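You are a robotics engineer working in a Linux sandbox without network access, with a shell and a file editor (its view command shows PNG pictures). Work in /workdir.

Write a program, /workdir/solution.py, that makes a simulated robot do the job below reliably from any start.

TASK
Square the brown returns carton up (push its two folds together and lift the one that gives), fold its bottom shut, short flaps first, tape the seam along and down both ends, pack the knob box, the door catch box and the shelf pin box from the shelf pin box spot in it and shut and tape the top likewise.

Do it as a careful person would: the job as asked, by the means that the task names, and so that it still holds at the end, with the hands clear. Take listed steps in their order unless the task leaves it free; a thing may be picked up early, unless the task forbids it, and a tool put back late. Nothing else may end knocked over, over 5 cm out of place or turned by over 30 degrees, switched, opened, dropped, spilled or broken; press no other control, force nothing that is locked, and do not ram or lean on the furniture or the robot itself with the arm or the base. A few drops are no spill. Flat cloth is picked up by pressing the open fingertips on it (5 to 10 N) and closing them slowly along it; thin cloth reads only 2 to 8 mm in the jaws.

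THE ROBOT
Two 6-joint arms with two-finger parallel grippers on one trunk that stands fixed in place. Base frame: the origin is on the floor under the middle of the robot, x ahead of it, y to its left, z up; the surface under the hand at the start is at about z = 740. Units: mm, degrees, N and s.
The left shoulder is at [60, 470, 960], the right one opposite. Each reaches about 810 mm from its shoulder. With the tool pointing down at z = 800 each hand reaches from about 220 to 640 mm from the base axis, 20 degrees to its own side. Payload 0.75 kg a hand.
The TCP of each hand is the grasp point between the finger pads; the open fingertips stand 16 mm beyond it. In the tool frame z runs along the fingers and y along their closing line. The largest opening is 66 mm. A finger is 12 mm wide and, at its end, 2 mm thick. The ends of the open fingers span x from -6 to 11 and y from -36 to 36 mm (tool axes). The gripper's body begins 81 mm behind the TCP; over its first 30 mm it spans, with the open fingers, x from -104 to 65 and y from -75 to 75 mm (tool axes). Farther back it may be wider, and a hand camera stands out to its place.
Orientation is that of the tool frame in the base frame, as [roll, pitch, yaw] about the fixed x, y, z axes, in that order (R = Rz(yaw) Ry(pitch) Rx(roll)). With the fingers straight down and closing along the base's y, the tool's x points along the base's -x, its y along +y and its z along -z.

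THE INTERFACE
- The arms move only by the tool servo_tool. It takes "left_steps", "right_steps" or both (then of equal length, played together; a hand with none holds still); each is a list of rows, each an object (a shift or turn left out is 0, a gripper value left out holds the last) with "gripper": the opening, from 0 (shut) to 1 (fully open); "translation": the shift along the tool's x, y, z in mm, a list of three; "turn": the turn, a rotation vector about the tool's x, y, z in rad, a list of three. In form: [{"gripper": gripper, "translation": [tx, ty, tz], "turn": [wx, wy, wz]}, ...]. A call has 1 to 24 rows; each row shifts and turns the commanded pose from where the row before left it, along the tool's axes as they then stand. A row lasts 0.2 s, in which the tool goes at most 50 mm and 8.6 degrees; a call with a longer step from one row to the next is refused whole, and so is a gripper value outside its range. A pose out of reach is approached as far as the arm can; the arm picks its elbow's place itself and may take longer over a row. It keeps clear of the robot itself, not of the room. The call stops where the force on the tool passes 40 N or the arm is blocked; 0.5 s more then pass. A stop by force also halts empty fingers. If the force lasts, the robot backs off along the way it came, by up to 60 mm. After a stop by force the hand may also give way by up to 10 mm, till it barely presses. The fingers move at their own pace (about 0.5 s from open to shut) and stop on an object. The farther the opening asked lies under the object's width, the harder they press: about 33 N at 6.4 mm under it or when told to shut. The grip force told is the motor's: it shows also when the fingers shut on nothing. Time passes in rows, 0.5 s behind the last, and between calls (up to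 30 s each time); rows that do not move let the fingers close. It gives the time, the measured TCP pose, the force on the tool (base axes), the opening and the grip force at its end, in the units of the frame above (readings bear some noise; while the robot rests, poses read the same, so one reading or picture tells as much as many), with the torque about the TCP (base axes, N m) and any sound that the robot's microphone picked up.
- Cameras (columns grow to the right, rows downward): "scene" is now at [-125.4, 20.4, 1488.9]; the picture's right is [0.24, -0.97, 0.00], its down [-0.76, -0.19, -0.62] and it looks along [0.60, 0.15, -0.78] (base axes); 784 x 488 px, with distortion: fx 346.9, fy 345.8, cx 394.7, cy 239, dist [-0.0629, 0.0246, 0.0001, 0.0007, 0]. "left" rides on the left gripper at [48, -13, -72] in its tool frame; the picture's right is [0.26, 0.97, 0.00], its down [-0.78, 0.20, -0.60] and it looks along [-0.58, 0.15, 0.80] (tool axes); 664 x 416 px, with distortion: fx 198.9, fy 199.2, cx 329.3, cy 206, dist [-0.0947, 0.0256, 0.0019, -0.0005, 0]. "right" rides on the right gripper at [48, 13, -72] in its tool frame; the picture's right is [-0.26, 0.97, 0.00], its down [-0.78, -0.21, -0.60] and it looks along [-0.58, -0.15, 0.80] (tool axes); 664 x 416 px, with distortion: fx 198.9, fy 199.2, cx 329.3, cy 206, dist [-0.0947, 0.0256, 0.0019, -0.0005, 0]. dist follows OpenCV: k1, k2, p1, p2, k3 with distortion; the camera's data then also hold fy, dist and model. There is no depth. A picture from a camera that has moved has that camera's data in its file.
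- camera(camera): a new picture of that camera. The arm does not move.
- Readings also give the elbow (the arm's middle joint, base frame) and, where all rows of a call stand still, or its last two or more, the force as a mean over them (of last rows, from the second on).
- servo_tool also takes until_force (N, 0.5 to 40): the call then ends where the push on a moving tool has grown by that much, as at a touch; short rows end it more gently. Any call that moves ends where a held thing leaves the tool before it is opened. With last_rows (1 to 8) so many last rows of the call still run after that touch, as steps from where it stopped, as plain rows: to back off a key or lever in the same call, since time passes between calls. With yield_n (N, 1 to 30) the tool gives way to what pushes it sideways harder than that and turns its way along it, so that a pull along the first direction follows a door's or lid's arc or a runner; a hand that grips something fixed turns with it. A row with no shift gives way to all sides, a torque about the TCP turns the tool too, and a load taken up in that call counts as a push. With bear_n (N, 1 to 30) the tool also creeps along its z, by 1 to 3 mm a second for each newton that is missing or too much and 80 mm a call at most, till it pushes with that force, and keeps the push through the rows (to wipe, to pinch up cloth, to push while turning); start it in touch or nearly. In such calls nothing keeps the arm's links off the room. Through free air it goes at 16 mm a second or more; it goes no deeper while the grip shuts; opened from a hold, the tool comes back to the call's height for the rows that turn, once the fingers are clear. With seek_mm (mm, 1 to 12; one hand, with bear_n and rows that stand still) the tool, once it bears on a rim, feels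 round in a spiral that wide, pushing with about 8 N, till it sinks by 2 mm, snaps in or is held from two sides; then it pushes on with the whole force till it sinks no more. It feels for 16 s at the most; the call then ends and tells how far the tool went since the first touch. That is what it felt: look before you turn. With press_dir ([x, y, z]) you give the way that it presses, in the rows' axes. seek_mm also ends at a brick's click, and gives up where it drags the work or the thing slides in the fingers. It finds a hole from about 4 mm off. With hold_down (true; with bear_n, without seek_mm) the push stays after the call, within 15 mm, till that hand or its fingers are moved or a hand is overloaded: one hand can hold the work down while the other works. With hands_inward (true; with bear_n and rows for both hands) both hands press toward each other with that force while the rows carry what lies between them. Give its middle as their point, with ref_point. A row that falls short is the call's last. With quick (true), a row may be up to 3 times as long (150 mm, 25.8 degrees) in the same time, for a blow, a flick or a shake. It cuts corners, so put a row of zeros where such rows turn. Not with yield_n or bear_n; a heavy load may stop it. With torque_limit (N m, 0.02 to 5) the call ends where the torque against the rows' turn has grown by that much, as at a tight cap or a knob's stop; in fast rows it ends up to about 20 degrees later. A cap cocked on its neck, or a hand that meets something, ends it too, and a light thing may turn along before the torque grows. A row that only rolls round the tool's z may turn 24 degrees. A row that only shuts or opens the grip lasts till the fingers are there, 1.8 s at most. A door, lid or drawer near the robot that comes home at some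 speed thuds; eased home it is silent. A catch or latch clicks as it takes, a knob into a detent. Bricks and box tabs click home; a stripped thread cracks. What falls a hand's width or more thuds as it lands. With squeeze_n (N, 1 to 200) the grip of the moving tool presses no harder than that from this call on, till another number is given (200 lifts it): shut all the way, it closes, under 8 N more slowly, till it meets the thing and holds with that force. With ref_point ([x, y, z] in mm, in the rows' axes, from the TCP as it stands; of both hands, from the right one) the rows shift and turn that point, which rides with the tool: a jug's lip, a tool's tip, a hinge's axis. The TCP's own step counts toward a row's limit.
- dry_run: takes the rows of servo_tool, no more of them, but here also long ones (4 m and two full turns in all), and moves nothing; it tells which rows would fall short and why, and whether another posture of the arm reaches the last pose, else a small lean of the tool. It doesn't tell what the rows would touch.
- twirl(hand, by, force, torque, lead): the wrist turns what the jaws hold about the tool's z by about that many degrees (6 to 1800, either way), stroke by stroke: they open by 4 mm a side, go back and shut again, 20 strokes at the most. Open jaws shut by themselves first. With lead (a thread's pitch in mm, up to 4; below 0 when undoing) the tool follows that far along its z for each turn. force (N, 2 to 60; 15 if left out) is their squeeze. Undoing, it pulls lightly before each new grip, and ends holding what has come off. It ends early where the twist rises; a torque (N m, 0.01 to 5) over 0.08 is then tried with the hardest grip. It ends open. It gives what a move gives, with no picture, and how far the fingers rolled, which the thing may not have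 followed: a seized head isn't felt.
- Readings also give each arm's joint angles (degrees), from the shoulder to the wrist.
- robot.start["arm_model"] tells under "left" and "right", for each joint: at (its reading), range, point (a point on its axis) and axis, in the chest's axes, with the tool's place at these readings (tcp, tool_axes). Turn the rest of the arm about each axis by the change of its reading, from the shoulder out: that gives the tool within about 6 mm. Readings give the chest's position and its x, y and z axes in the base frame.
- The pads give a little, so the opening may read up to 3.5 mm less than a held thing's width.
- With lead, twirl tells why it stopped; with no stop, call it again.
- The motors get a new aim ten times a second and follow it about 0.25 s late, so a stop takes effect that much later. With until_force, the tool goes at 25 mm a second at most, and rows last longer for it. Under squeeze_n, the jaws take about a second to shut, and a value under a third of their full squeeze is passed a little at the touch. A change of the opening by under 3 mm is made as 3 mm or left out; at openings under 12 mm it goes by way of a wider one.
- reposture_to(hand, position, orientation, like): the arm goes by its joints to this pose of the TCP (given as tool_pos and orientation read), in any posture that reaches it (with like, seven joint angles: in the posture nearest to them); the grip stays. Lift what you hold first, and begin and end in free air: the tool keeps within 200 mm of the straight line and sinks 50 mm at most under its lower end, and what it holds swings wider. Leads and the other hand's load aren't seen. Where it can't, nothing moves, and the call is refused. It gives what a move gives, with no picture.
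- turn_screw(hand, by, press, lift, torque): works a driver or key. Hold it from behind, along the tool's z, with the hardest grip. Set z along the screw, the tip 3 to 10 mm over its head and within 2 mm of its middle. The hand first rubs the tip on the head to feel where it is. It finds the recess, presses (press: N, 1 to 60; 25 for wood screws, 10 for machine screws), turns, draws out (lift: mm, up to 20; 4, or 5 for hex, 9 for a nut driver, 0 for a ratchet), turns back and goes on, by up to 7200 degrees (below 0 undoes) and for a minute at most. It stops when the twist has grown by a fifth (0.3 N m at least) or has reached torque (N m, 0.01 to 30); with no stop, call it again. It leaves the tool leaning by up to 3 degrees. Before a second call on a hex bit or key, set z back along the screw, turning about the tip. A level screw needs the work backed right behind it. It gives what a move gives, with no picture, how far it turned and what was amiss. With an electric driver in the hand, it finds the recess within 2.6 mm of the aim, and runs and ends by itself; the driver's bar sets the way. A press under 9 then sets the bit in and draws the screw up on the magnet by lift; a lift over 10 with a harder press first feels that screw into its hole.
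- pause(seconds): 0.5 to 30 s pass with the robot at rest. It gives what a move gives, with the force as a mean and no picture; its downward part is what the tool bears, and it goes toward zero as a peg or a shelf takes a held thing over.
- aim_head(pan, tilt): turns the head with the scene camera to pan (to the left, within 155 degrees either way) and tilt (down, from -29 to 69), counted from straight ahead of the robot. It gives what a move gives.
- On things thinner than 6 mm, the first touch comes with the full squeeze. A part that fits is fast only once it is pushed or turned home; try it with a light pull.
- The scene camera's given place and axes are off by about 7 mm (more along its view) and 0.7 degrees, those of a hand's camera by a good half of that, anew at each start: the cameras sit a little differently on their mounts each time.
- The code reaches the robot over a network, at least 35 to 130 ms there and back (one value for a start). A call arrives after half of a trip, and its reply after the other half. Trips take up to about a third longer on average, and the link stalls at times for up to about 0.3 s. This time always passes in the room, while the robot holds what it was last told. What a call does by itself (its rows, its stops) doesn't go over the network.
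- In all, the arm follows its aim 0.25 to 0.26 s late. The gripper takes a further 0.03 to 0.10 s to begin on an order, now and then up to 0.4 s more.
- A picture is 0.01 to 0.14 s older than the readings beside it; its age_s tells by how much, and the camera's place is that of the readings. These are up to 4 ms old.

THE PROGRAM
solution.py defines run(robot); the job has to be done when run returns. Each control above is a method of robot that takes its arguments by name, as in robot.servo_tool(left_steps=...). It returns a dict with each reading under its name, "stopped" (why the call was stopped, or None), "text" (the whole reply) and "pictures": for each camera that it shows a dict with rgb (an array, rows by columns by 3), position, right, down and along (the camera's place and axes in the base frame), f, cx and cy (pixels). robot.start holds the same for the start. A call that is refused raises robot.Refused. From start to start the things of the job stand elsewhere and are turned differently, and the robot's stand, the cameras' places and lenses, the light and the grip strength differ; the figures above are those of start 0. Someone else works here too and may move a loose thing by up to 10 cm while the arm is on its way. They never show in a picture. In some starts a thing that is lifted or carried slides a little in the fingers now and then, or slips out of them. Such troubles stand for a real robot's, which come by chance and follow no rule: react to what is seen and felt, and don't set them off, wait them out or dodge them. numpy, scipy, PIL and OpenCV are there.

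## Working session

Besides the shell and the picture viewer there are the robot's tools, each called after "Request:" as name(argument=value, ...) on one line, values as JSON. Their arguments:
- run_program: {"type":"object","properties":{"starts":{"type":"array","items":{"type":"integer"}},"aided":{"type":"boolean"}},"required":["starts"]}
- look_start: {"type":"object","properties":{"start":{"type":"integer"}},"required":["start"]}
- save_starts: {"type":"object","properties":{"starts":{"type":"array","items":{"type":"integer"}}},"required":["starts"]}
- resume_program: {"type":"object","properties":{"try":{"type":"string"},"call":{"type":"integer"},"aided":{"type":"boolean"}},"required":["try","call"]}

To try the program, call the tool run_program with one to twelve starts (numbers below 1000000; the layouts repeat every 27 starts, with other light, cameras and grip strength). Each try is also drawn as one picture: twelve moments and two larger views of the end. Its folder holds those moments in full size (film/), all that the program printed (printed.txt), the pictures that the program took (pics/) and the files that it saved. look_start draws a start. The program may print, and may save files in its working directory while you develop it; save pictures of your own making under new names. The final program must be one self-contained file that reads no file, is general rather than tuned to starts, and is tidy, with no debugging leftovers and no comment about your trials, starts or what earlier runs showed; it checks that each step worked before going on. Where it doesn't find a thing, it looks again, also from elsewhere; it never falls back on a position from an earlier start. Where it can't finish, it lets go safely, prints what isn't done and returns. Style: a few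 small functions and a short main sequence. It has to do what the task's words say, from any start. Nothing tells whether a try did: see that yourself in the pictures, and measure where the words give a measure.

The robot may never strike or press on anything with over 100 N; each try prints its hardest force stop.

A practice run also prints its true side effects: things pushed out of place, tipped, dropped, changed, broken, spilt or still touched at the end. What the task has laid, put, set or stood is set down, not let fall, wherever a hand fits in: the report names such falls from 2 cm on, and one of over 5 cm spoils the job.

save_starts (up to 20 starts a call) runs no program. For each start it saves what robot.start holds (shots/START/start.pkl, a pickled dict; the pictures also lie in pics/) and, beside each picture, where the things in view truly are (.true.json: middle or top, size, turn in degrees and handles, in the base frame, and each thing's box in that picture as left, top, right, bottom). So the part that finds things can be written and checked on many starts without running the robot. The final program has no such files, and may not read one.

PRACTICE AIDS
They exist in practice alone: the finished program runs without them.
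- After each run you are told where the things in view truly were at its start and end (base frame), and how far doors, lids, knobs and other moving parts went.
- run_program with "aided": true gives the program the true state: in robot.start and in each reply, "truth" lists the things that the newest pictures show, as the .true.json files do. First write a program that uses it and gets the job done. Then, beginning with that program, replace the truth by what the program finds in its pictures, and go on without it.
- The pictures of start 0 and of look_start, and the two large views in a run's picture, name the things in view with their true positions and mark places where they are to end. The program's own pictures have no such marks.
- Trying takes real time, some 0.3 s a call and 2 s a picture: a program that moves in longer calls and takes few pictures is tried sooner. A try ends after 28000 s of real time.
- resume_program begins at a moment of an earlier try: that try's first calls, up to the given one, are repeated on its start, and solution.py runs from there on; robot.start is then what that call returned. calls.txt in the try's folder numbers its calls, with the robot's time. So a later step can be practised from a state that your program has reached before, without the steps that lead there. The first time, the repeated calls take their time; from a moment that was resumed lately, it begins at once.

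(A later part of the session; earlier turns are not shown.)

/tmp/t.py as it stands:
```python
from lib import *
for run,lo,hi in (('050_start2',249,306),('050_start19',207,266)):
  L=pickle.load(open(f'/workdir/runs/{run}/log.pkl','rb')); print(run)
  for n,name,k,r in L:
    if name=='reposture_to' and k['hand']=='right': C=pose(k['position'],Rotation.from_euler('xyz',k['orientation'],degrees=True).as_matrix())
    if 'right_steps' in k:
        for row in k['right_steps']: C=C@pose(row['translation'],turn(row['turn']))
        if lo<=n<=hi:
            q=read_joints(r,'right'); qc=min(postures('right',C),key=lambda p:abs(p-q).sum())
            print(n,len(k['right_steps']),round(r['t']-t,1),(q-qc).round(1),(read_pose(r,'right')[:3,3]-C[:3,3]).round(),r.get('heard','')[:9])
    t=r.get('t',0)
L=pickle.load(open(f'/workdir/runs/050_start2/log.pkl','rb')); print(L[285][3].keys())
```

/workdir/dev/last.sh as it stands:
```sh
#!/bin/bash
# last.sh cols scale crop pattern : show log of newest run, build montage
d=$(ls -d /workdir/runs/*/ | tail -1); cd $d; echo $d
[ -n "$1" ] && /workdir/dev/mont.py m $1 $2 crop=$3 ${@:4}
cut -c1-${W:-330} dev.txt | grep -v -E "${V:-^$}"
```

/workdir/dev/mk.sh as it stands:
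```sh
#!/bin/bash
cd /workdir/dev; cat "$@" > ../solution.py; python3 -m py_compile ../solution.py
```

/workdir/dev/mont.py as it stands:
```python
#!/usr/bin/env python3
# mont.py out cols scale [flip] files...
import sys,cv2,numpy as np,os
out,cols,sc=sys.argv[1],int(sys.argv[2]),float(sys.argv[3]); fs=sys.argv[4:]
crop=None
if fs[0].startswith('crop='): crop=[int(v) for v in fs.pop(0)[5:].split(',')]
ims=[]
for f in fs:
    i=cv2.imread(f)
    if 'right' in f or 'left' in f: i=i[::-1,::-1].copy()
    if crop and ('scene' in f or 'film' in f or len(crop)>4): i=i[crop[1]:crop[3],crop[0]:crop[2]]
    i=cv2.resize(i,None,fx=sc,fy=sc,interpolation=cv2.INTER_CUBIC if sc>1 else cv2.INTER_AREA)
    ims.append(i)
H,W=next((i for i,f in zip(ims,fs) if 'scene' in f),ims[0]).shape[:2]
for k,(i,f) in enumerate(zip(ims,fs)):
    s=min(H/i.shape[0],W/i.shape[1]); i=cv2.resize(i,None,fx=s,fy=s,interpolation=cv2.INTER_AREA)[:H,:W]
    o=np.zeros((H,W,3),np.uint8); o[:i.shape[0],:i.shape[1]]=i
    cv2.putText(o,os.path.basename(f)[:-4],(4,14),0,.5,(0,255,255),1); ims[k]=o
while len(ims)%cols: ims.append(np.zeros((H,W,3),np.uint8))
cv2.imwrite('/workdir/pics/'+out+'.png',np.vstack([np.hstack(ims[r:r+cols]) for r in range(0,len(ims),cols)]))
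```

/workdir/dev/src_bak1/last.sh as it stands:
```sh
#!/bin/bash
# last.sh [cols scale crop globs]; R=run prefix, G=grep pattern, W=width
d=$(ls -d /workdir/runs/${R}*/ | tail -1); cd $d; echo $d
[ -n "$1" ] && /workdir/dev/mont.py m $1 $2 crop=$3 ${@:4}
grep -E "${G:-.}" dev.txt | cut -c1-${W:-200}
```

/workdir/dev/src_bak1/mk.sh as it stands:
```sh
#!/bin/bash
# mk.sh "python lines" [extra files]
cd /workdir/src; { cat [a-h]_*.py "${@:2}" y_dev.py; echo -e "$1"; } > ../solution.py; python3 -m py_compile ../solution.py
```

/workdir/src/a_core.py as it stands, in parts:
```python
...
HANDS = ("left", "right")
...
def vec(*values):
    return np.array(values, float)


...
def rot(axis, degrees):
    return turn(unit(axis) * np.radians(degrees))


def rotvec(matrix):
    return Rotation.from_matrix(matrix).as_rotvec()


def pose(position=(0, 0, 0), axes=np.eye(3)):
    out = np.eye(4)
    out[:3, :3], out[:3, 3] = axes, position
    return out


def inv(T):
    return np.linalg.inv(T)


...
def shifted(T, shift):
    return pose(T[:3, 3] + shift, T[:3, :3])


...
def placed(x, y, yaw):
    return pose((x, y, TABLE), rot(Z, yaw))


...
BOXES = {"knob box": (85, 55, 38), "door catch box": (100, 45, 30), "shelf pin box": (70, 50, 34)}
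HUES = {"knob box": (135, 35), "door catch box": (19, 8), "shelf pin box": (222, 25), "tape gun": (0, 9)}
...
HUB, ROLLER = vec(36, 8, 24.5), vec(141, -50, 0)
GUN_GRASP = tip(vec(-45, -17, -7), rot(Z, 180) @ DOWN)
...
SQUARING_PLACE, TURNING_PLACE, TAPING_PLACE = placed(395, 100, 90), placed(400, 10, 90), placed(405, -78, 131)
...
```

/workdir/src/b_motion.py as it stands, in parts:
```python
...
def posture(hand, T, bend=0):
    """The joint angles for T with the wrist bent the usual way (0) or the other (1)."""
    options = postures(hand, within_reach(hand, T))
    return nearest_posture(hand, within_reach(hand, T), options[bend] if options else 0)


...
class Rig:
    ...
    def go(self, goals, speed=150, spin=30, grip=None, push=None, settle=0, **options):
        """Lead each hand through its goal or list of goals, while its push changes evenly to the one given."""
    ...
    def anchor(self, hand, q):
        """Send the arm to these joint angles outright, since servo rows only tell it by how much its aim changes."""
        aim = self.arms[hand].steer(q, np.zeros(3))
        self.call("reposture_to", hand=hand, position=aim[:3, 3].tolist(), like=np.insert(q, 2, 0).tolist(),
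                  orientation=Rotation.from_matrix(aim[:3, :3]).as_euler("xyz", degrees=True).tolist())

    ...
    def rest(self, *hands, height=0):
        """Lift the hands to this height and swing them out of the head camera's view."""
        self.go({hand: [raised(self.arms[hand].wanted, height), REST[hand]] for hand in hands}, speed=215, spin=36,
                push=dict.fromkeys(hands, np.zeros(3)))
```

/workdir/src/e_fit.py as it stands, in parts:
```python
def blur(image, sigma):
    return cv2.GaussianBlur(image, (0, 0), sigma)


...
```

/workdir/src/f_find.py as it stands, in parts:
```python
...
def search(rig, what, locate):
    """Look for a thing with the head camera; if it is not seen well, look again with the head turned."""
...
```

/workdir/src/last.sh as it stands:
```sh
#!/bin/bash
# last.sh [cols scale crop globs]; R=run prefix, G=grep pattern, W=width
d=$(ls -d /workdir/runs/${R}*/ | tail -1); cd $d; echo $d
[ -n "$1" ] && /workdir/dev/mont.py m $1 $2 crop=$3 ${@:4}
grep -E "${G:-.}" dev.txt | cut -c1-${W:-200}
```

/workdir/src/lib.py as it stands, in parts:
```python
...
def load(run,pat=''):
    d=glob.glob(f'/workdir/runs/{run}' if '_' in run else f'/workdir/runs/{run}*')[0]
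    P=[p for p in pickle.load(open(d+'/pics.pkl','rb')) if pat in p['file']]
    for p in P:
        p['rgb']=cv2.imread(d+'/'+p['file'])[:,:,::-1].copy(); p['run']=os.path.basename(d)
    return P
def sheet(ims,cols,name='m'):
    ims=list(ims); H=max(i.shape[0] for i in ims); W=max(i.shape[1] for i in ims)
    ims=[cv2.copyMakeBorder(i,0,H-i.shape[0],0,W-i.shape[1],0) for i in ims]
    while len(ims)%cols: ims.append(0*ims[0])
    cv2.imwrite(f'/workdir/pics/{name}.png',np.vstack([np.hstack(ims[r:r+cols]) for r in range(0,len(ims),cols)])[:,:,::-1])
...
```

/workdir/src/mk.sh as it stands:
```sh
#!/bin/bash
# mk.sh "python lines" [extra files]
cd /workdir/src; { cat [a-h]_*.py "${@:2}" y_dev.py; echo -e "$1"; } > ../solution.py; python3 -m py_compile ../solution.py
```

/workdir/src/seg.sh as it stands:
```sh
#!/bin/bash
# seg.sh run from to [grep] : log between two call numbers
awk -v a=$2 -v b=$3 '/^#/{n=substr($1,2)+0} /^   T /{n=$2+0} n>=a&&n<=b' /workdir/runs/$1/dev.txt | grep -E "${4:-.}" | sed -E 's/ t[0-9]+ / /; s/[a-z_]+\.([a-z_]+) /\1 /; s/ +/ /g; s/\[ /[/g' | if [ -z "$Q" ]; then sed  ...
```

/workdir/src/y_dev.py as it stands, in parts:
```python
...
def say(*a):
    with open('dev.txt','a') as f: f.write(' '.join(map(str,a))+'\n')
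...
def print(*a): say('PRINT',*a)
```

```bash
cd /workdir/src; sed -i 's/; print(run)/; print(run); C=np.eye(4)/' /tmp/t.py; ./py /tmp/t.py | sed -E 's/ +/ /g'
```

```text
050_start2
249 11 2.8 [-0.2 2.1 1.4 -0.9 -0.6 0.5] [ -3. -1. -20.] 
250 24 5.4 [ 0.3 2.5 0.4 -0.8 0.6 0.1] [ 8. 1. -29.] 
251 10 2.6 [ 0.3 2.4 0.6 0.2 0.9 -1.8] [ 16. -0. -30.] 
253 12 599.0 [ 0.2 0.4 0.3 -0.1 1.2 -0.1] [ 2. -1. -8.] 
255 3 600.7 [ 0.5 0.4 0.3 -0.7 1.1 -0.7] [ -0. 3. -10.] 
257 11 603.6 [ 0.1 0.4 1.2 -0.8 1.2 -1.1] [ -5. 1. -16.] 
259 3 604.9 [-1.7 2.7 0.3 0.5 1. -2.4] [ 5. -18. -30.] rip
261 4 606.4 [-0.8 3.1 1.1 0.4 0.8 -3.7] [ 1. -10. -38.] rip
263 3 607.7 [ 0.3 3. 1.4 -0.2 0.5 -1. ] [ -3. 3. -40.] 
265 17 612.0 [-0.2 2.9 1.1 -0.8 0.3 0. ] [ 6. -1. -38.] 
267 23 617.3 [ 0. 2.7 0.6 0.8 0.7 -0.2] [ 8. 4. -31.] 
269 3 618.6 [ 0.4 -0.5 -0.9 1. 0.2 -0.5] [-0. 1. 11.] rip
271 2 619.8 [ 0.1 2.7 1.3 -0.1 0.6 0.4] [ 6. 5. -36.] 
273 3 621.1 [ 0. 2.1 0.3 0.9 0.4 -0.4] [ 6. 3. -22.] 
275 2 622.2 [ 0.3 -0.7 -0.5 1.5 -0.1 -0.9] [-1. -0. 11.] rip
277 4 623.7 [-0.2 -0.7 -0.4 0.3 -0.4 -1.8] [ 1. -3. 11.] rip
283 24 5.4 [-0.6 -0.4 -0.2 -0.3 0.1 -1. ] [ 4. -3. 6.] rip, rip,
286 5 1.6 [-0. 0.6 0.5 0.7 0.7 0.7] [ -0. 1. -11.] 
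288 16 643.9 [-0.2 1.2 0.5 1.2 0.5 0.8] [ 3. 1. -20.] 
290 14 647.5 [-0.1 1.3 0.2 1.7 0.5 0.7] [ 3. -1. -21.] 
292 2 648.6 [ 1.7 3.8 -0.6 0.8 0.8 2.3] [-18. 10. -40.] rip
294 5 650.3 [ 1.3 3.5 -1.1 1.3 0.8 1.5] [-13. 8. -36.] 
296 7 652.4 [-0.1 4.1 -0.8 1.3 0.3 -0.3] [ 2. 6. -41.] 
298 6 654.3 [-0.2 4. 0.6 0.9 0.3 0.1] [ 3. 6. -50.] snap
300 6 656.4 [ 0.1 4. 0.4 1.2 -0.2 0.5] [ 1. 15. -48.] 
305 24 5.5 [ 0.7 0.3 0.6 1.9 0.8 -3.6] [ 3. 4. -11.] 
306 24 2.3 [ 2.4 -5.8 3.1 -52. -28. -34. ] [-16. -57. 70.] 
050_start19
207 11 2.8 [-0. 3.4 -0.1 -0.6 -0. 0.8] [ 1. -3. -21.] 
208 24 5.4 [-0.4 3.3 -0. 0.9 0.7 -1.4] [ 10. -4. -32.] 
209 11 3.0 [-0.4 2.8 0.5 -1. 1.4 -0.2] [ 18. -6. -34.] 
211 12 510.8 [-0.3 0.7 0.1 -0.7 0.5 0.4] [ 3. -3. -9.] 
213 3 512.4 [-0.1 0.7 -0.2 -1.5 0.6 0.1] [ 2. 0. -9.] 
215 11 515.4 [ 0. 0.9 0.5 -1.1 0.8 -0.4] [ -3. 1. -15.] 
217 3 516.6 [-1.8 3.3 -0.5 -0.7 0.9 -1.2] [ 7. -17. -33.] 
219 4 518.1 [-1.2 3.8 0.3 -0.4 0.3 -2.4] [ 3. -11. -40.] rip
221 3 519.3 [-0.2 3.6 0.6 -1.2 -0.1 0.3] [ -1. 0. -41.] 
223 17 523.4 [-0.6 3.7 0.4 -1.1 -0.3 0.5] [ 9. -2. -39.] 
225 23 528.6 [-0.5 2.8 0.3 -0.5 0.1 0.9] [ 10. 3. -27.] 
227 3 529.9 [-1. 0. 0. -1.4 0.3 -1. ] [ 4. -6. -2.] rip
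229 2 530.9 [-0.6 2.8 0.9 -1.1 0.4 1.5] [ 10. 1. -34.] 
231 3 532.1 [-0.5 2.7 0.1 -0.8 0.7 1.4] [ 10. 2. -27.] 
233 2 533.4 [-0.5 -1. -0.5 -1. -0.4 1.5] [-0. -3. 14.] rip
235 4 534.8 [-0.8 0. -0.7 -1.2 0. 0.4] [ 5. -3. 5.] rip
241 24 5.4 [-0.8 -1.2 0.3 -0.7 0.5 -0.6] [ 4. -6. 9.] rip, rip,
244 5 1.5 [-0.1 -0. 0.8 0.3 0.4 1. ] [-0. -1. -7.] 
246 16 554.2 [-0.3 0.2 1.8 0.2 0.6 1.8] [ 2. -3. -17.] 
248 14 557.6 [-0.4 0.3 1.5 0.7 0.7 1.6] [ 3. -4. -16.] 
250 2 558.7 [1.5 3.1 0.2 0.3 0.9 3.2] [-18. 7. -38.] rip
252 5 560.3 [1.3 2.7 0.2 0.6 1. 2.8] [-14. 5. -32.] 
254 7 562.4 [-0.1 3.3 0.2 0.9 0.3 0.3] [ 2. 3. -38.] 
256 6 564.2 [-0.2 3. 1.7 0.8 0.2 0.4] [ 2. 2. -46.] snap
258 6 566.0 [-0.2 2.8 2.1 0.3 0.3 1.3] [ 1. 10. -45.] 
263 24 5.4 [-0.5 0.8 0.5 -3. 0.8 2. ] [ 6. -1. -15.] 
264 24 5.4 [ 0.1 0.7 1. -0.3 -0.4 -1. ] [ 1. 0. -15.] 
265 15 3.5 [ 0.1 0.7 0.4 -0.3 -0.6 0.7] [ 0. -0. -7.] 
266 10 2.6 [ 0.1 0.8 0.2 -0.2 0.4 1.3] [-4. 3. -5.] 
dict_keys(['stopped', 't', 'left_tool_pos', 'left_orientation', 'left_wrist_force', 'left_ft_torque', 'left_grip_width', 'left_gripper_force', 'left_joint angles', 'left_elbow', 'right_tool_pos', 'right_orientation', 'right_wrist_force', 'right_ft_torque', 'right_grip_width', 'right_gripper_force', 'right_joint angles', 'right_elbow', "right joints allow a turn about the tool's z of", 'chest position', 'chest axes', 'head pan, tilt'])
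```

```bash
cd /workdir/src; cat > rolls.py <<'E'
import re,sys
cols=[]
for run in sys.argv[1:]:
    cur=None
    for l in open(f'/workdir/runs/{run}/dev.txt'):
        if 'gun_in_hand' in l and 'fit' in l: cur=[run[9:]+' '+l.split()[-3]]; cols.append(cur)
        m=re.search(r'roll r .* e\[(.*?)\] a(\d+) .* g([\d.]+)',l)
        if m: e=' '.join(m.group(1).split())+f' g{float(m.group(3)):.0f}'
        m=re.search(r'roller \[(.*)\] (\d+)',l)
        if m and cur is not None: cur.append(' '.join(f'{float(x):.0f}' for x in m.group(1).split())+f' {m.group(2)}d e'+e)
for i in range(max(map(len,cols))): print(' | '.join(f'{c[i] if i<len(c) else "":30s}' for c in cols))
E
python3 rolls.py 049_start12 050_start12 050_start19 050_start2
```

```text
12 d8/6                        | 12 d2/5                        | 19 d8/5                        | 19 d7/3                        | 2 d3/2                        
-176 -14 16 50d e2 0 -3 g22    | -174 -14 15 50d e2 1 -2 g22    | -169 -14 19 51d e2 -2 -1 g22   | -171 -12 16 53d e4 -4 1 g22    | -165 2 19 51d e0 1 -1 g22     
-171 -13 -48 30d e3 -2 -2 g22  | -169 -13 -47 30d e4 -3 0 g22   | -164 -16 -47 31d e4 -3 -1 g22  | -168 -15 -42 32d e10 -9 7 g22  | -161 3 -46 31d e1 -3 -1 g22   
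-140 -11 -55 30d e-4 10 -13 g22 | -140 -9 -57 30d e-3 9 -11 g22  | -137 -11 -56 31d e-1 6 -9 g22  | -137 -10 -51 31d e2 1 -4 g22   | -136 5 -52 31d e-3 4 -8 g22   
-139 -12 -17 23d e-3 14 -10 g22 | -140 -12 -22 25d e-2 13 -9 g22 | -137 -14 -20 25d e0 8 -8 g22   | -138 -10 -17 26d e1 4 -3 g22   | -136 4 -23 27d e-3 9 -7 g22   
-170 -12 -15 28d e3 -2 -10 g22 | -167 -7 -18 29d e3 -2 -7 g22   | -161 -11 -11 28d e3 -4 -7 g22  | -162 -11 -10 30d e5 -8 -1 g22  | -154 3 -6 27d e1 -1 -7 g22    
-166 -12 26 58d e3 1 -9 g22    | -168 -8 22 59d e2 1 -7 g22     | -160 -15 28 57d e5 -1 -6 g22   | -157 -11 31 58d e3 -4 -2 g22   | -155 5 30 58d e2 0 -5 g22     
-127 -12 25 101d e1 1 -9 g22   | -127 -9 26 101d e0 2 -6 g22    | -122 -13 28 101d e1 0 -5 g22   | -121 -12 29 102d e1 -3 -5 g22  | -119 3 29 101d e0 2 -5 g22    
-143 -8 -11 104d e6 -1 -26 g22 | -140 -5 -11 104d e3 -1 -20 g22 | -137 -8 -5 104d e4 -4 -17 g22  | -137 -6 -2 106d e4 -6 -16 g22  | -116 3 12 100d e0 4 -4 g22    
-126 -12 22 101d e-1 2 -8 g22  | -126 -8 22 101d e-1 1 -5 g22   | -122 -14 25 101d e2 0 -3 g22   | -121 -12 26 102d e1 -1 -3 g22  | -114 4 26 100d e-1 4 -5 g22   
-111 -12 19 101d e0 2 -7 g22   | -110 -9 19 101d e-1 1 -4 g22   | -105 -12 19 101d e2 -1 -5 g22  | -104 -9 19 102d e1 -4 -3 g22   | -100 5 24 100d e-1 1 -3 g22   
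-110 -10 12 100d e0 1 -4 g22   | -109 -9 13 101d e-1 2 -1 g22   | -105 -12 12 101d e1 -1 -2 g22  | -105 -8 12 102d e1 -3 2 g22    | -100 3 12 101d e0 3 -5 g22    
-81 -9 12 100d e-1 0 -3 g22    | -88 -7 13 102d e1 0 -1 g22     | -80 -10 12 101d e0 -1 -1 g22   | -89 -6 12 104d e3 -4 2 g22     | -80 3 12 102d e0 2 -5 g22     
98 -12 12 103d e0 1 -4 g22     | 96 -8 12 104d e0 1 -2 g22      | 101 -12 12 104d e1 0 -2 g22    | 95 -5 12 107d e1 -4 0 g22      | 101 2 12 103d e2 3 -5 g22     
115 -12 11 109d e-1 1 -4 g22   | 110 -7 12 110d e-1 1 -2 g22    | 128 -10 6 107d e-4 3 -7 g22    | 108 -5 12 113d e-1 -3 0 g22    | 132 6 4 106d e-4 5 -12 g22    
138 -8 3 139d e0 0 -12 g22     | 133 -4 9 141d e-1 0 -9 g22     | 139 -10 6 140d e0 -2 -9 g22    | 133 0 -0 143d e1 -6 -18 g22    | 141 5 6 139d e1 2 -12 g22     
136 -9 -19 167d e1 -3 -13 g22  | 133 -2 -11 168d e-2 -2 -11 g22 | 137 -12 -10 168d e2 -3 -8 g22  | 135 2 -5 168d e1 -10 -3 g22    | 138 7 -10 168d e1 0 -13 g22   
133 -14 -55 159d e13 -6 -25 g24 | 133 -4 -56 156d e10 -6 -20 g25 | 135 -9 -51 158d e10 -5 -20 g24 | 135 -3 -34 159d e4 -11 -2 g23  | 136 -1 -49 158d e9 -3 -22 g24 
133 -11 -91 149d e17 -8 -20 g24 | 132 -1 -95 146d e16 -8 -19 g25 | 134 -8 -90 149d e13 -8 -19 g24 | 134 -1 -39 157d e-2 -3 11 g23  | 135 1 -89 148d e14 -5 -21 g24 
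168 -12 -82 131d e4 -1 -20 g24 | 171 2 -88 127d e2 -1 -20 g25   | 165 -8 -82 131d e3 -2 -18 g24  | 159 -5 -47 139d e-6 4 5 g24    | 165 0 -79 131d e4 1 -20 g24   
256 -18 -63 110d e0 1 -19 g24  | 251 1 -63 109d e-2 0 -18 g25   | 239 -6 -60 115d e0 -1 -16 g23  | 250 -4 -42 118d e-13 10 4 g24  | 239 2 -58 115d e0 3 -18 g23   
226 -18 49 116d e1 4 -17 g24   | 223 -3 51 114d e-3 3 -15 g25   | 209 -9 54 120d e1 0 -14 g23    | 245 -6 158 123d e-29 29 5 g24  | 208 0 56 120d e0 5 -17 g23    
```

```bash
cd /workdir/src; ./seg.sh 050_start19 322 392 '^#.*(set_box|spread|stay)|^ *T|is_packed|fit_carton' | cut -c1-130; ./seg.sh 050_start2 393 483 '^#.*(spread)|^ *T|is_packed|fit_carton' | cut -c1-130;  ls /workdir/runs/050_start{19,2}/p*pack*left*
```

```text
 T 322 car[480,7,792]-92/90 red[440,-519,769]37/0
 fit fit_carton [397 4 740] 87.4 [0 -32 0 -26 1] d34/23 s1175 q1.49
 fit fit_carton [396 2 740] 86.7 [-1 -29 3 -45 0] d34/23 s1129 q1.44
#329 stay l p[547 355 771] e[-1 -2 -5] a0 F[-2 1 4] g54.2 L8.9
 T 331 kno[535,364,804]-90/1 bb=90 fb=90 lb=90 bt=-34 ft=-33
#332 set_box l p[429 3 968] e[0 0 -2] a0 F[-12 14 -6] g54.2 L10.1
#333 set_box l p[429 2 804] e[-1 1 -2] a0 F[2 -2 2] g54.2 L10.3
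#334 set_box l p[429 2 790] e[0 0 0] a0 F[2 -2 2] g54.2 L10.4
#335 stay l p[428 1 789] e[-1 -1 -1] a0 F[-1 2 4] g61.4 L10.4
#336 nudge l p[427 1 821] e[-3 -1 -5] a0 F[-1 1 -5] g61.2 L10.3
#338 look_from l p[403 73 976] e[-1 2 0] a0 F[-5 6 -1] g66.0 L8.4
 fit is_packed [429 6 746] -94.2 [] d24/94 s419 q1.91
 T 341 car[487,7,792]-94/90 kno[424,10,766]-93/0
 fit fit_carton [404 2 740] 84.8 [-1 -30 11 -26 -1] d32/25 s1090 q1.44
 T 343 bb=90 fb=90 lb=90 rb=90 bt=-33 ft=-33 rt=0
#346 stay r p[282 -24 904] e[4 -5 -4] a1 F[-3 -8 0] g2.4 L7.6
#348 stay r p[282 -30 902] e[6 -7 -6] a2 F[2 8 -2] g52.4 L7.4
 T 351 car[488,14,792]-91/90 red[440,-519,769]37/0 kno[425,14,766]-90/0
 fit fit_carton [405 10 740] 88.3 [-1 -28 0 -34 3] d40/22 s1049 q1.33
#357 stay l p[370 359 763] e[-3 2 -5] a1 F[1 0 3] g44.0 L5.8
 T 359 doo[363,362,807]-90/0 bb=90 fb=90 lb=90 rb=90 bt=-31 ft=-33
#360 set_box l p[371 15 968] e[1 2 -2] a0 F[-9 12 -5] g44.0 L9.2
#361 set_box l p[369 13 799] e[-1 0 1] a0 F[0 0 5] g44.0 L9.5
#362 set_box l p[371 12 790] e[1 -1 7] a1 F[3 -1 12] g44.0 L9.5
#363 stay l p[370 11 789] e[1 -1 6] a1 F[4 -3 11] g51.2 L9.5
#364 nudge l p[370 14 813] e[0 1 -5] a0 F[0 1 -6] g51.2 L9.5
#365 spread_boxes l p[405 14 818] e[2 2 0] a0 F[-5 6 1] g11.0 L9.8
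#366 spread_boxes l p[408 10 800] e[6 -2 20] a2 F[-3 5 21] g0.0 L9.9
#367 stay l p[413 10 800] e[11 -2 20] a3 F[0 3 18] g22.4 L9.9
#368 stay l p[411 9 799] e[8 -3 19] a3 F[-1 3 18] g43.2 L9.9
#369 stay l p[408 7 799] e[6 -5 19] a2 F[-5 5 18] g58.8 L9.9
#370 stay l p[412 8 799] e[10 -4 19] a3 F[1 0 16] g47.6 L9.9
#372 look_from l p[403 75 974] e[0 4 -2] a1 F[-7 8 -3] g66.0 L8.4
 fit is_packed [370 13 751] -90.3 [] d25/90 s465 q1.98
 T 375 car[484,18,792]-89/90 kno[428,15,766]-91/0 doo[365,15,762]-90/0
 fit fit_carton [402 9 740] 90.1 [-1 -31 2 -29 1] d39/20 s1028 q1.40
#381 stay l p[456 359 765] e[-3 2 -7] a0 F[2 1 5] g49.2 L7.3
 T 383 she[448,363,808]-90/0 bb=90 fb=90 lb=90 rb=90 bt=-34 ft=-33
#384 set_box l p[400 13 968] e[0 3 -2] a0 F[-11 12 -5] g49.2 L9.6
#385 set_box l p[400 9 808] e[1 -1 10] a1 F[-1 2 13] g49.2 L9.8
#386 set_box l p[401 7 800] e[2 -3 17] a1 F[-5 8 20] g49.2 L9.9
#387 stay l p[402 6 799] e[3 -4 16] a2 F[-2 3 18] g55.6 L9.9
#388 nudge l p[397 11 814] e[-2 1 -4] a0 F[-2 1 -6] g56.2 L9.8
#390 look_from l p[400 74 975] e[-3 2 -1] a0 F[-8 8 -3] g66.0 L8.4
 fit is_packed [377 -1 754] 90.6 [] d35/91 s274 q1.58
 T 393 car[485,9,792]-93/90
 fit fit_carton [396 7 740] 86.2 [0 -28 1 -45 2] d38/24 s809 q1.45
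 fit fit_carton [397 5 740] 87.7 [2 -29 2 -26 1] d35/22 s782 q1.47
TROUBLE 398 the knob box has been moved ['pack', 'pick_box', 'confirm_box', 'confirm']
#404 look_from l p[404 69 978] e[1 -2 2] a0 F[-8 7 -3] g65.9 L8.5
 fit is_packed [275 -74 746] -91.4 [] d48/91 s7 q0.57
 fit fit_carton [398 4 740] 86.8 [0 -29 3 -28 1] d35/23 s780 q1.45
 T 415 kno[546,361,804]-90/0 bb=90 fb=90 lb=90 bt=-33 ft=-31
#422 look_from l p[402 68 978] e[-1 -3 2] a0 F[-8 9 -2] g65.9 L8.5
 fit is_packed [429 5 746] -94.2 [] d23/94 s354 q1.72
 T 425 car[493,9,792]-95/90 kno[430,12,766]-94/0
 fit fit_carton [407 6 740] 84.7 [0 -29 2 -29 1] d36/25 s756 q1.44
 T 427 bb=90 fb=90 lb=90 rb=90 bt=-33 ft=-31 rt=-0
 T 435 car[489,11,792]-92/90 kno[426,11,766]-91/0
 fit fit_carton [401 7 740] 88.2 [1 -25 0 -44 2] d37/22 s798 q1.38
 T 443 doo[373,362,805]-90/1 bb=90 lb=90 rb=90 bt=-29 ft=-31
#449 spread_boxes l p[401 9 817] e[2 0 -1] a0 F[-7 8 1] g11.9 L9.9
#450 spread_boxes l p[404 5 800] e[5 -3 20] a1 F[-7 10 21] g0.0 L10.0
#451 stay l p[409 5 800] e[10 -3 20] a2 F[-2 6 19] g22.3 L10.0
#452 stay l p[406 4 799] e[7 -4 19] a2 F[-5 8 19] g42.1 L10.0
#453 stay l p[404 3 798] e[5 -6 18] a2 F[-1 1 20] g58.3 L10.0
#454 stay l p[408 3 798] e[9 -5 18] a3 F[2 -1 16] g46.1 L10.0
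#456 look_from l p[402 68 976] e[-1 -3 0] a0 F[-8 8 -3] g65.9 L8.5
 fit is_packed [369 -1 749] -91.8 [] d30/92 s443 q1.93
 T 459 car[490,9,792]-91/90 kno[430,10,766]-92/0 doo[370,5,762]-92/0
 fit fit_carton [402 4 740] 88.3 [1 -31 1 -33 3] d34/22 s760 q1.45
 T 467 she[458,363,807]-90/0 lb=90 rb=90 bt=-33 ft=-31
TROUBLE 468 stopped in row 7 (left hand): the held thing left the tool; the commanded pose is now the measured one ['pack', 'set_b
#481 look_from l p[402 69 977] e[-1 -2 1] a0 F[-8 9 -3] g65.9 L8.5
 fit is_packed [367 -16 746] -92.3 [] d22/92 s135 q1.05
/workdir/runs/050_start19/p327_pack1_left.png
/workdir/runs/050_start19/p339_pack1_left.png
/workdir/runs/050_start19/p355_pack2_left.png
/workdir/runs/050_start19/p373_pack2_left.png
/workdir/runs/050_start19/p379_pack3_left.png
/workdir/runs/050_start19/p391_pack3_left.png
/workdir/runs/050_start2/p398_pack1_left.png
/workdir/runs/050_start2/p405_pack1_left.png
/workdir/runs/050_start2/p411_pack1_left.png
/workdir/runs/050_start2/p423_pack1_left.png
/workdir/runs/050_start2/p439_pack2_left.png
/workdir/runs/050_start2/p457_pack2_left.png
/workdir/runs/050_start2/p463_pack3_left.png
/workdir/runs/050_start2/p482_pack3_left.png
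```

```bash
cd /workdir/runs; /workdir/dev/mont.py m 3 0.9 crop=0,0,664,416 050_start19/p339_pack1_left.png 050_start19/p373_pack2_left.png 050_start19/p391_pack3_left.png 050_start2/p398_pack1_left.png 050_start2/p457_pack2_left.png 050_start2/p482_pack3_left.png;  cd ../src; ./seg.sh 050_start2 394 411 'fit (confirm|find_box|pack)|^ *T' | cut -c1-120
```

```text
 fit confirm [547 355 740] -89.8 [] d3/1 s484 q1.08
 fit confirm [461 351 740] -90.2 [] d84/0 s723 q1.07
TROUBLE 398 the knob box has been moved ['pack', 'pick_box', 'confirm_box', 'confirm']
 fit find_box [545 351 740] -90.1 [] d43/90 s125 q1.25
 fit confirm [547 354 740] -89.7 [] d4/0 s474 q1.08
 fit confirm [461 369 740] -90.2 [] d86/0 s602 q1.23
```

View /workdir/pics/m.png

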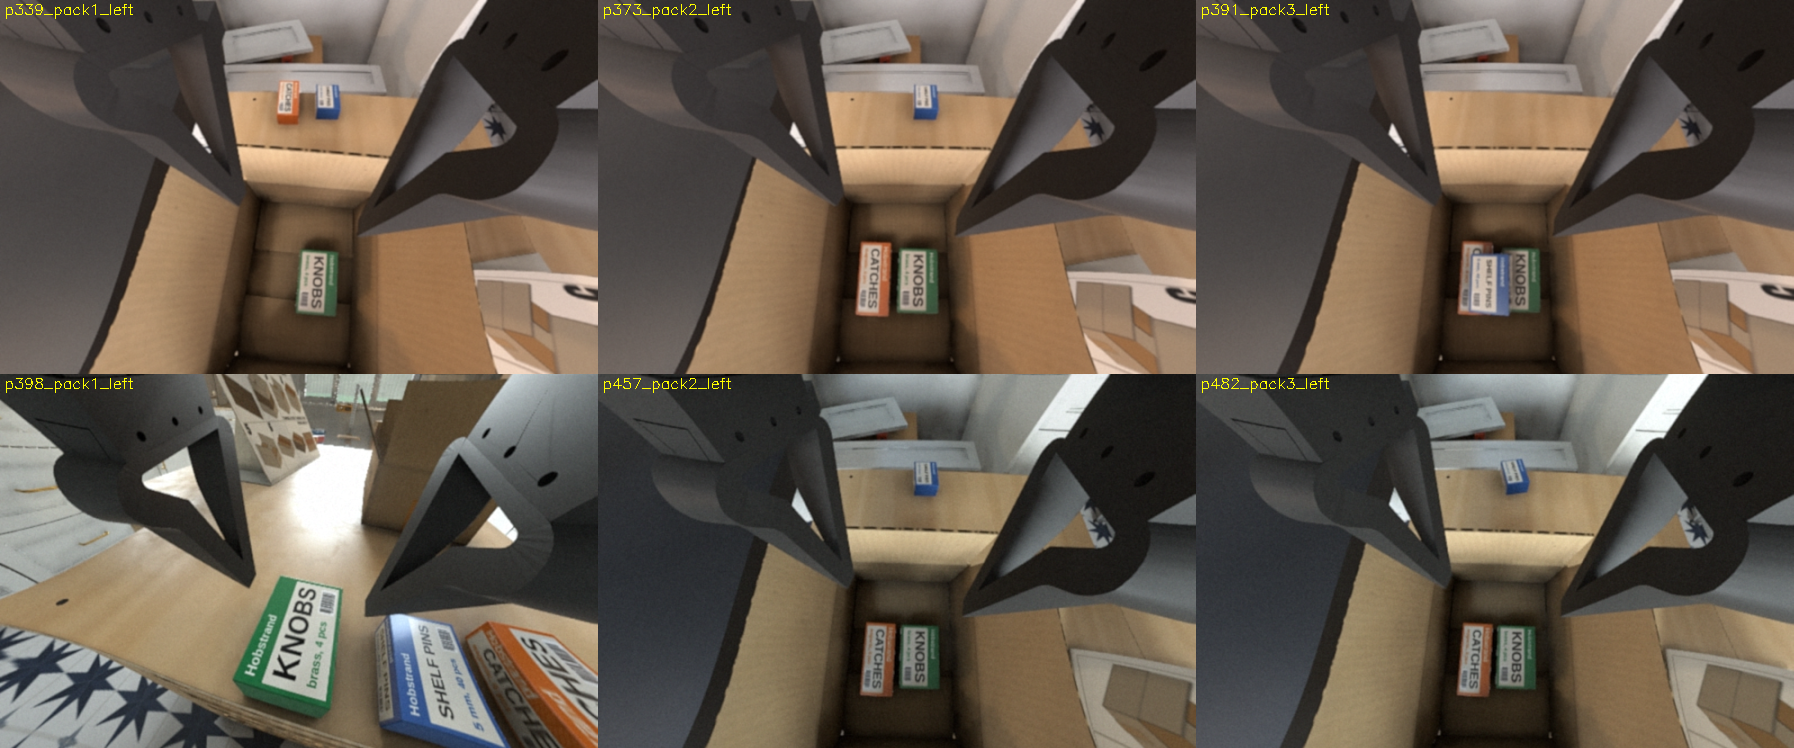

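```bash
cd /workdir/src; cat > /tmp/x_probe.py <<'E'


import re
def probe(rig):
    rig.rest(*HANDS)
    def gun(top,along,height,pitch,lean=0):
        R = rot(X,lean) @ rot(Y, pitch) @ rot(X, -90)
        return top @ pose(vec(along, 0, height) - R @ ROLLER, R) @ GUN_GRASP
    rig.anchor('right',vec(-10,-5,100,0,-20,100))
    rig.go({'right':[vec(50,-10,100,0,-20,-10),posture('right',gun(TAPING_PLACE@pose((0,0,190)),148,15,140),1)]})
    rig.anchor('right',rig.arms['right'].q); A=rig.arms['right'].aim
    first=True
    for P in ((405,-78,131),(395,-84,134),(415,-72,128),(425,-90,131),(405,-78,124),(440,-100,131)):
      out=[]
      for lean in (0,8,-8):
        for pitch in (168,158,148):
            top=placed(*P)@pose((0,0,106)); T=gun(top,136,0,pitch,lean); T[2,3]=975
            way=[A]+[shifted(T,-5*i*Z) for i in range(23)]
            rows=[{'translation':s[:3,3].tolist(),'turn':rotvec(s[:3,:3]).tolist()} for a,b in zip(way,way[1:]) for s in [inv(a)@b]]
            r=rig.robot.dry_run(right_steps=rows)
            if first: say(r['text'][:600]); first=False
            m=re.search(r'row (\d+): ([^;]*)',r['text'])
            out.append(f"{lean}/{pitch}:{980-5*int(m.group(1))}{m.group(2)[-4:]}" if m else f'{lean}/{pitch}:ok')
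      say(P,T[:3,3].round(),T[2,2].round(2),*out)
E
./mk.sh "PLAN=lambda:[('t','t',probe,lambda r:True)]" /tmp/x_probe.py
```

```text
(no output)
```

Request:
run_program(starts=[19], aided=true)

```text
start 19: the program ran to its end; ended at 17 s after 60 calls; force stops 0; side effects: none; picture: runs/053_start19/film.png
truly, at the start (base frame, mm): brown returns carton middle [376.0, -107.0, 742.0], turned -75.0 degrees; knob box middle [304.0, 119.0, 759.0], turned -134.0 degrees; brown returns carton inside top [333.0, -119.0, 828.0], turned -75.0 degrees; door catch box middle [398.0, 150.0, 755.0], turned -94.0 degrees; shelf pin box middle [523.0, 101.0, 757.0], turned -97.0 degrees; brown returns carton back wall middle [421.0, -270.0, 752.0], turned to 178.0 degrees (shut 90.0, open 0.0); brown returns carton back bottom flap middle [331.0, -295.0, 752.0], turned to 0.0 degrees (shut 90.0, open 0.0); brown returns carton front bottom flap middle [286.0, -132.0, 742.0], turned to 0.0 degrees (shut 90.0, open 0.0); brown returns carton left bottom flap middle [280.0, -97.0, 749.0], turned to 0.0 degrees (shut 90.0, open 0.0); brown returns carton left wall middle [367.0, -73.0, 749.0], turned to 2.0 degrees (shut 90.0, open 0.0); brown returns carton back top flap middle [512.0, -245.0, 752.0], turned to 0.0 degrees (shut 90.0, open 0.0); brown returns carton left top flap middle [454.0, -49.0, 749.0], turned to 0.0 degrees (shut 90.0, open 0.0); brown returns carton front top flap middle [467.0, -82.0, 742.0], turned to 0.0 degrees (shut 90.0, open 0.0); red tape gun middle [432.0, -512.0, 769.0], turned 36.0 degrees
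truly, at the end (base frame, mm): brown returns carton middle [376.0, -107.0, 742.0], turned -75.0 degrees; knob box middle [304.0, 119.0, 759.0], turned -134.0 degrees; brown returns carton inside top [333.0, -119.0, 828.0], turned -75.0 degrees; door catch box middle [398.0, 150.0, 755.0], turned -94.0 degrees; shelf pin box middle [523.0, 101.0, 757.0], turned -97.0 degrees; brown returns carton left bottom flap middle [280.0, -97.0, 749.0], turned to 0.0 degrees (shut 90.0, open 0.0); brown returns carton left wall middle [367.0, -73.0, 749.0], turned to 2.0 degrees (shut 90.0, open 0.0); brown returns carton front bottom flap middle [286.0, -132.0, 742.0], turned to 0.0 degrees (shut 90.0, open 0.0); brown returns carton left top flap middle [454.0, -49.0, 749.0], turned to 0.0 degrees (shut 90.0, open 0.0)
truly, parts that move: brown returns carton back wall turns from 90 (shut) to 0 (open) degrees: 178 at the start, 178 to 178 on the way, 178 at the end; brown returns carton back bottom flap turns from 90 (shut) to 0 (open) degrees: 0 at the start, 0 to 0 on the way, 0 at the end; brown returns carton front bottom flap turns from 90 (shut) to 0 (open) degrees: 0 at the start, 0 to 0 on the way, 0 at the end; brown returns carton left bottom flap turns from 90 (shut) to 0 (open) degrees: 0 at the start, 0 to 0 on the way, 0 at the end; brown returns carton left wall turns from 90 (shut) to 0 (open) degrees: 2 at the start, 2 to 2 on the way, 2 at the end; brown returns carton back top flap turns from 90 (shut) to 0 (open) degrees: 0 at the start, 0 to 0 on the way, 0 at the end; brown returns carton left top flap turns from 90 (shut) to 0 (open) degrees: 0 at the start, 0 to 0 on the way, 0 at the end; brown returns carton front top flap turns from 90 (shut) to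 0 (open) degrees: 0 at the start, 0 to 0 on the way, 0 at the end
```

```bash
cd /workdir/src; R=053 W=700 ./last.sh
```

```text
/workdir/runs/053_start19/
== t at call 0 cpu 0
#1 t3 probe.rest l p[370 469 1076] e[-1 -1 3] a1 F[6 -1 4] g66.0 q[0 -22 112 -1 70 0] L3.2
#1 t3 probe.rest r p[343 -601 1073] e[1 1 0] a0 F[8 -3 5] g66.0 q[-24 -22 112 -1 70 0] L3.3
#2 t6 probe.anchor r p[577 -560 1293] e[0 1 4] a0 F[-8 0 -3] g66.0 q[-10 -5 100 0 -20 100] L6.0
#4 t14 st.probe r p[219 121 1095] e[-2 1 4] a0 F[1 -11 0] g66.0 q[89 25 87 71 -52 -111] L8.7
#5 t14 probe.anchor r p[219 121 1094] e[-1 1 3] a0 F[0 -10 0] g66.0 q[89 25 87 71 -52 -111] L8.8
right hand would fall short: row 15, 16, 17, 18, 19, 20, 21, 22, 23 (row 15: the arm would meet the robot's body; short by 8.0 mm and 0.0 degrees; no clear posture reaches the last pose from here)
(405, -78, 131) [203. 114. 975.] 0.14 0/168:905body 0/158:905body 0/148:900body 8/168:895body 8/158:895body 8/148:890body -8/168:920body -8/158:920body -8/148:915body
(395, -84, 134) [183.  97. 975.] 0.14 0/168:905body 0/158:905body 0/148:900body 8/168:895body 8/158:895body 8/148:890body -8/168:920body -8/158:920body -8/148:915body
(415, -72, 128) [223. 131. 975.] 0.14 0/168:905body 0/158:905body 0/148:900body 8/168:895body 8/158:895body 8/148:890body -8/168:920body -8/158:920body -8/148:915body
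(425, -90, 131) [223. 102. 975.] 0.14 0/168:905body 0/158:905body 0/148:900body 8/168:895body 8/158:895body 8/148:890body -8/168:920body -8/158:920body -8/148:915body
(405, -78, 124) [227. 138. 975.] 0.14 0/168:905body 0/158:905body 0/148:900body 8/168:895body 8/158:895body 8/148:890body -8/168:920body -8/158:920body -8/148:915body
(440, -100, 131) [238.  92. 975.] 0.14 0/168:905body 0/158:905body 0/148:900body 8/168:895body 8/158:895body 8/148:890body -8/168:920body -8/158:920body -8/148:915body
CHECK t True
   T 6 car[376,-107,742]-75/0 kno[304,119,759]-134/0 doo[398,150,755]-94/0 she[523,101,757]-97/0 th2 fb=0 lb=0 lt=0
== finished 6
```

```bash
cd /workdir/src; cat > /tmp/t.py <<'E'
from lib import *
def lk(rgb,hue):
    hsv=cv2.cvtColor(blur(rgb+np.float32(8),.8),cv2.COLOR_RGB2HSV)
    return np.exp(-(((hsv[...,0]-hue[0]+180)%360-180)/hue[1])**2)*hsv[...,1]**4
ims=[]
for run,pats in (('050_start19',('p373','p391','p327','p324')),('050_start2',('p482','p398','p405','p395')),('049_start25',('pack2_left',)),('049_start12',('pack2_left',))):
    for pat in pats:
      for p in load(run,pat)[-2:]:
        g=np.repeat(cv2.cvtColor(p['rgb'],cv2.COLOR_RGB2GRAY)[...,None],3,2)*.5
        for n,c in zip(BOXES,(1,0,2)): g[...,c]+=125*np.clip(lk(p['rgb'],HUES[n])/.03,0,1)
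        ims.append(cv2.resize(g.astype(np.uint8),(480,300),interpolation=cv2.INTER_AREA))
sheet(ims,4)
E
./py /tmp/t.py
```

```text
(no output)
```

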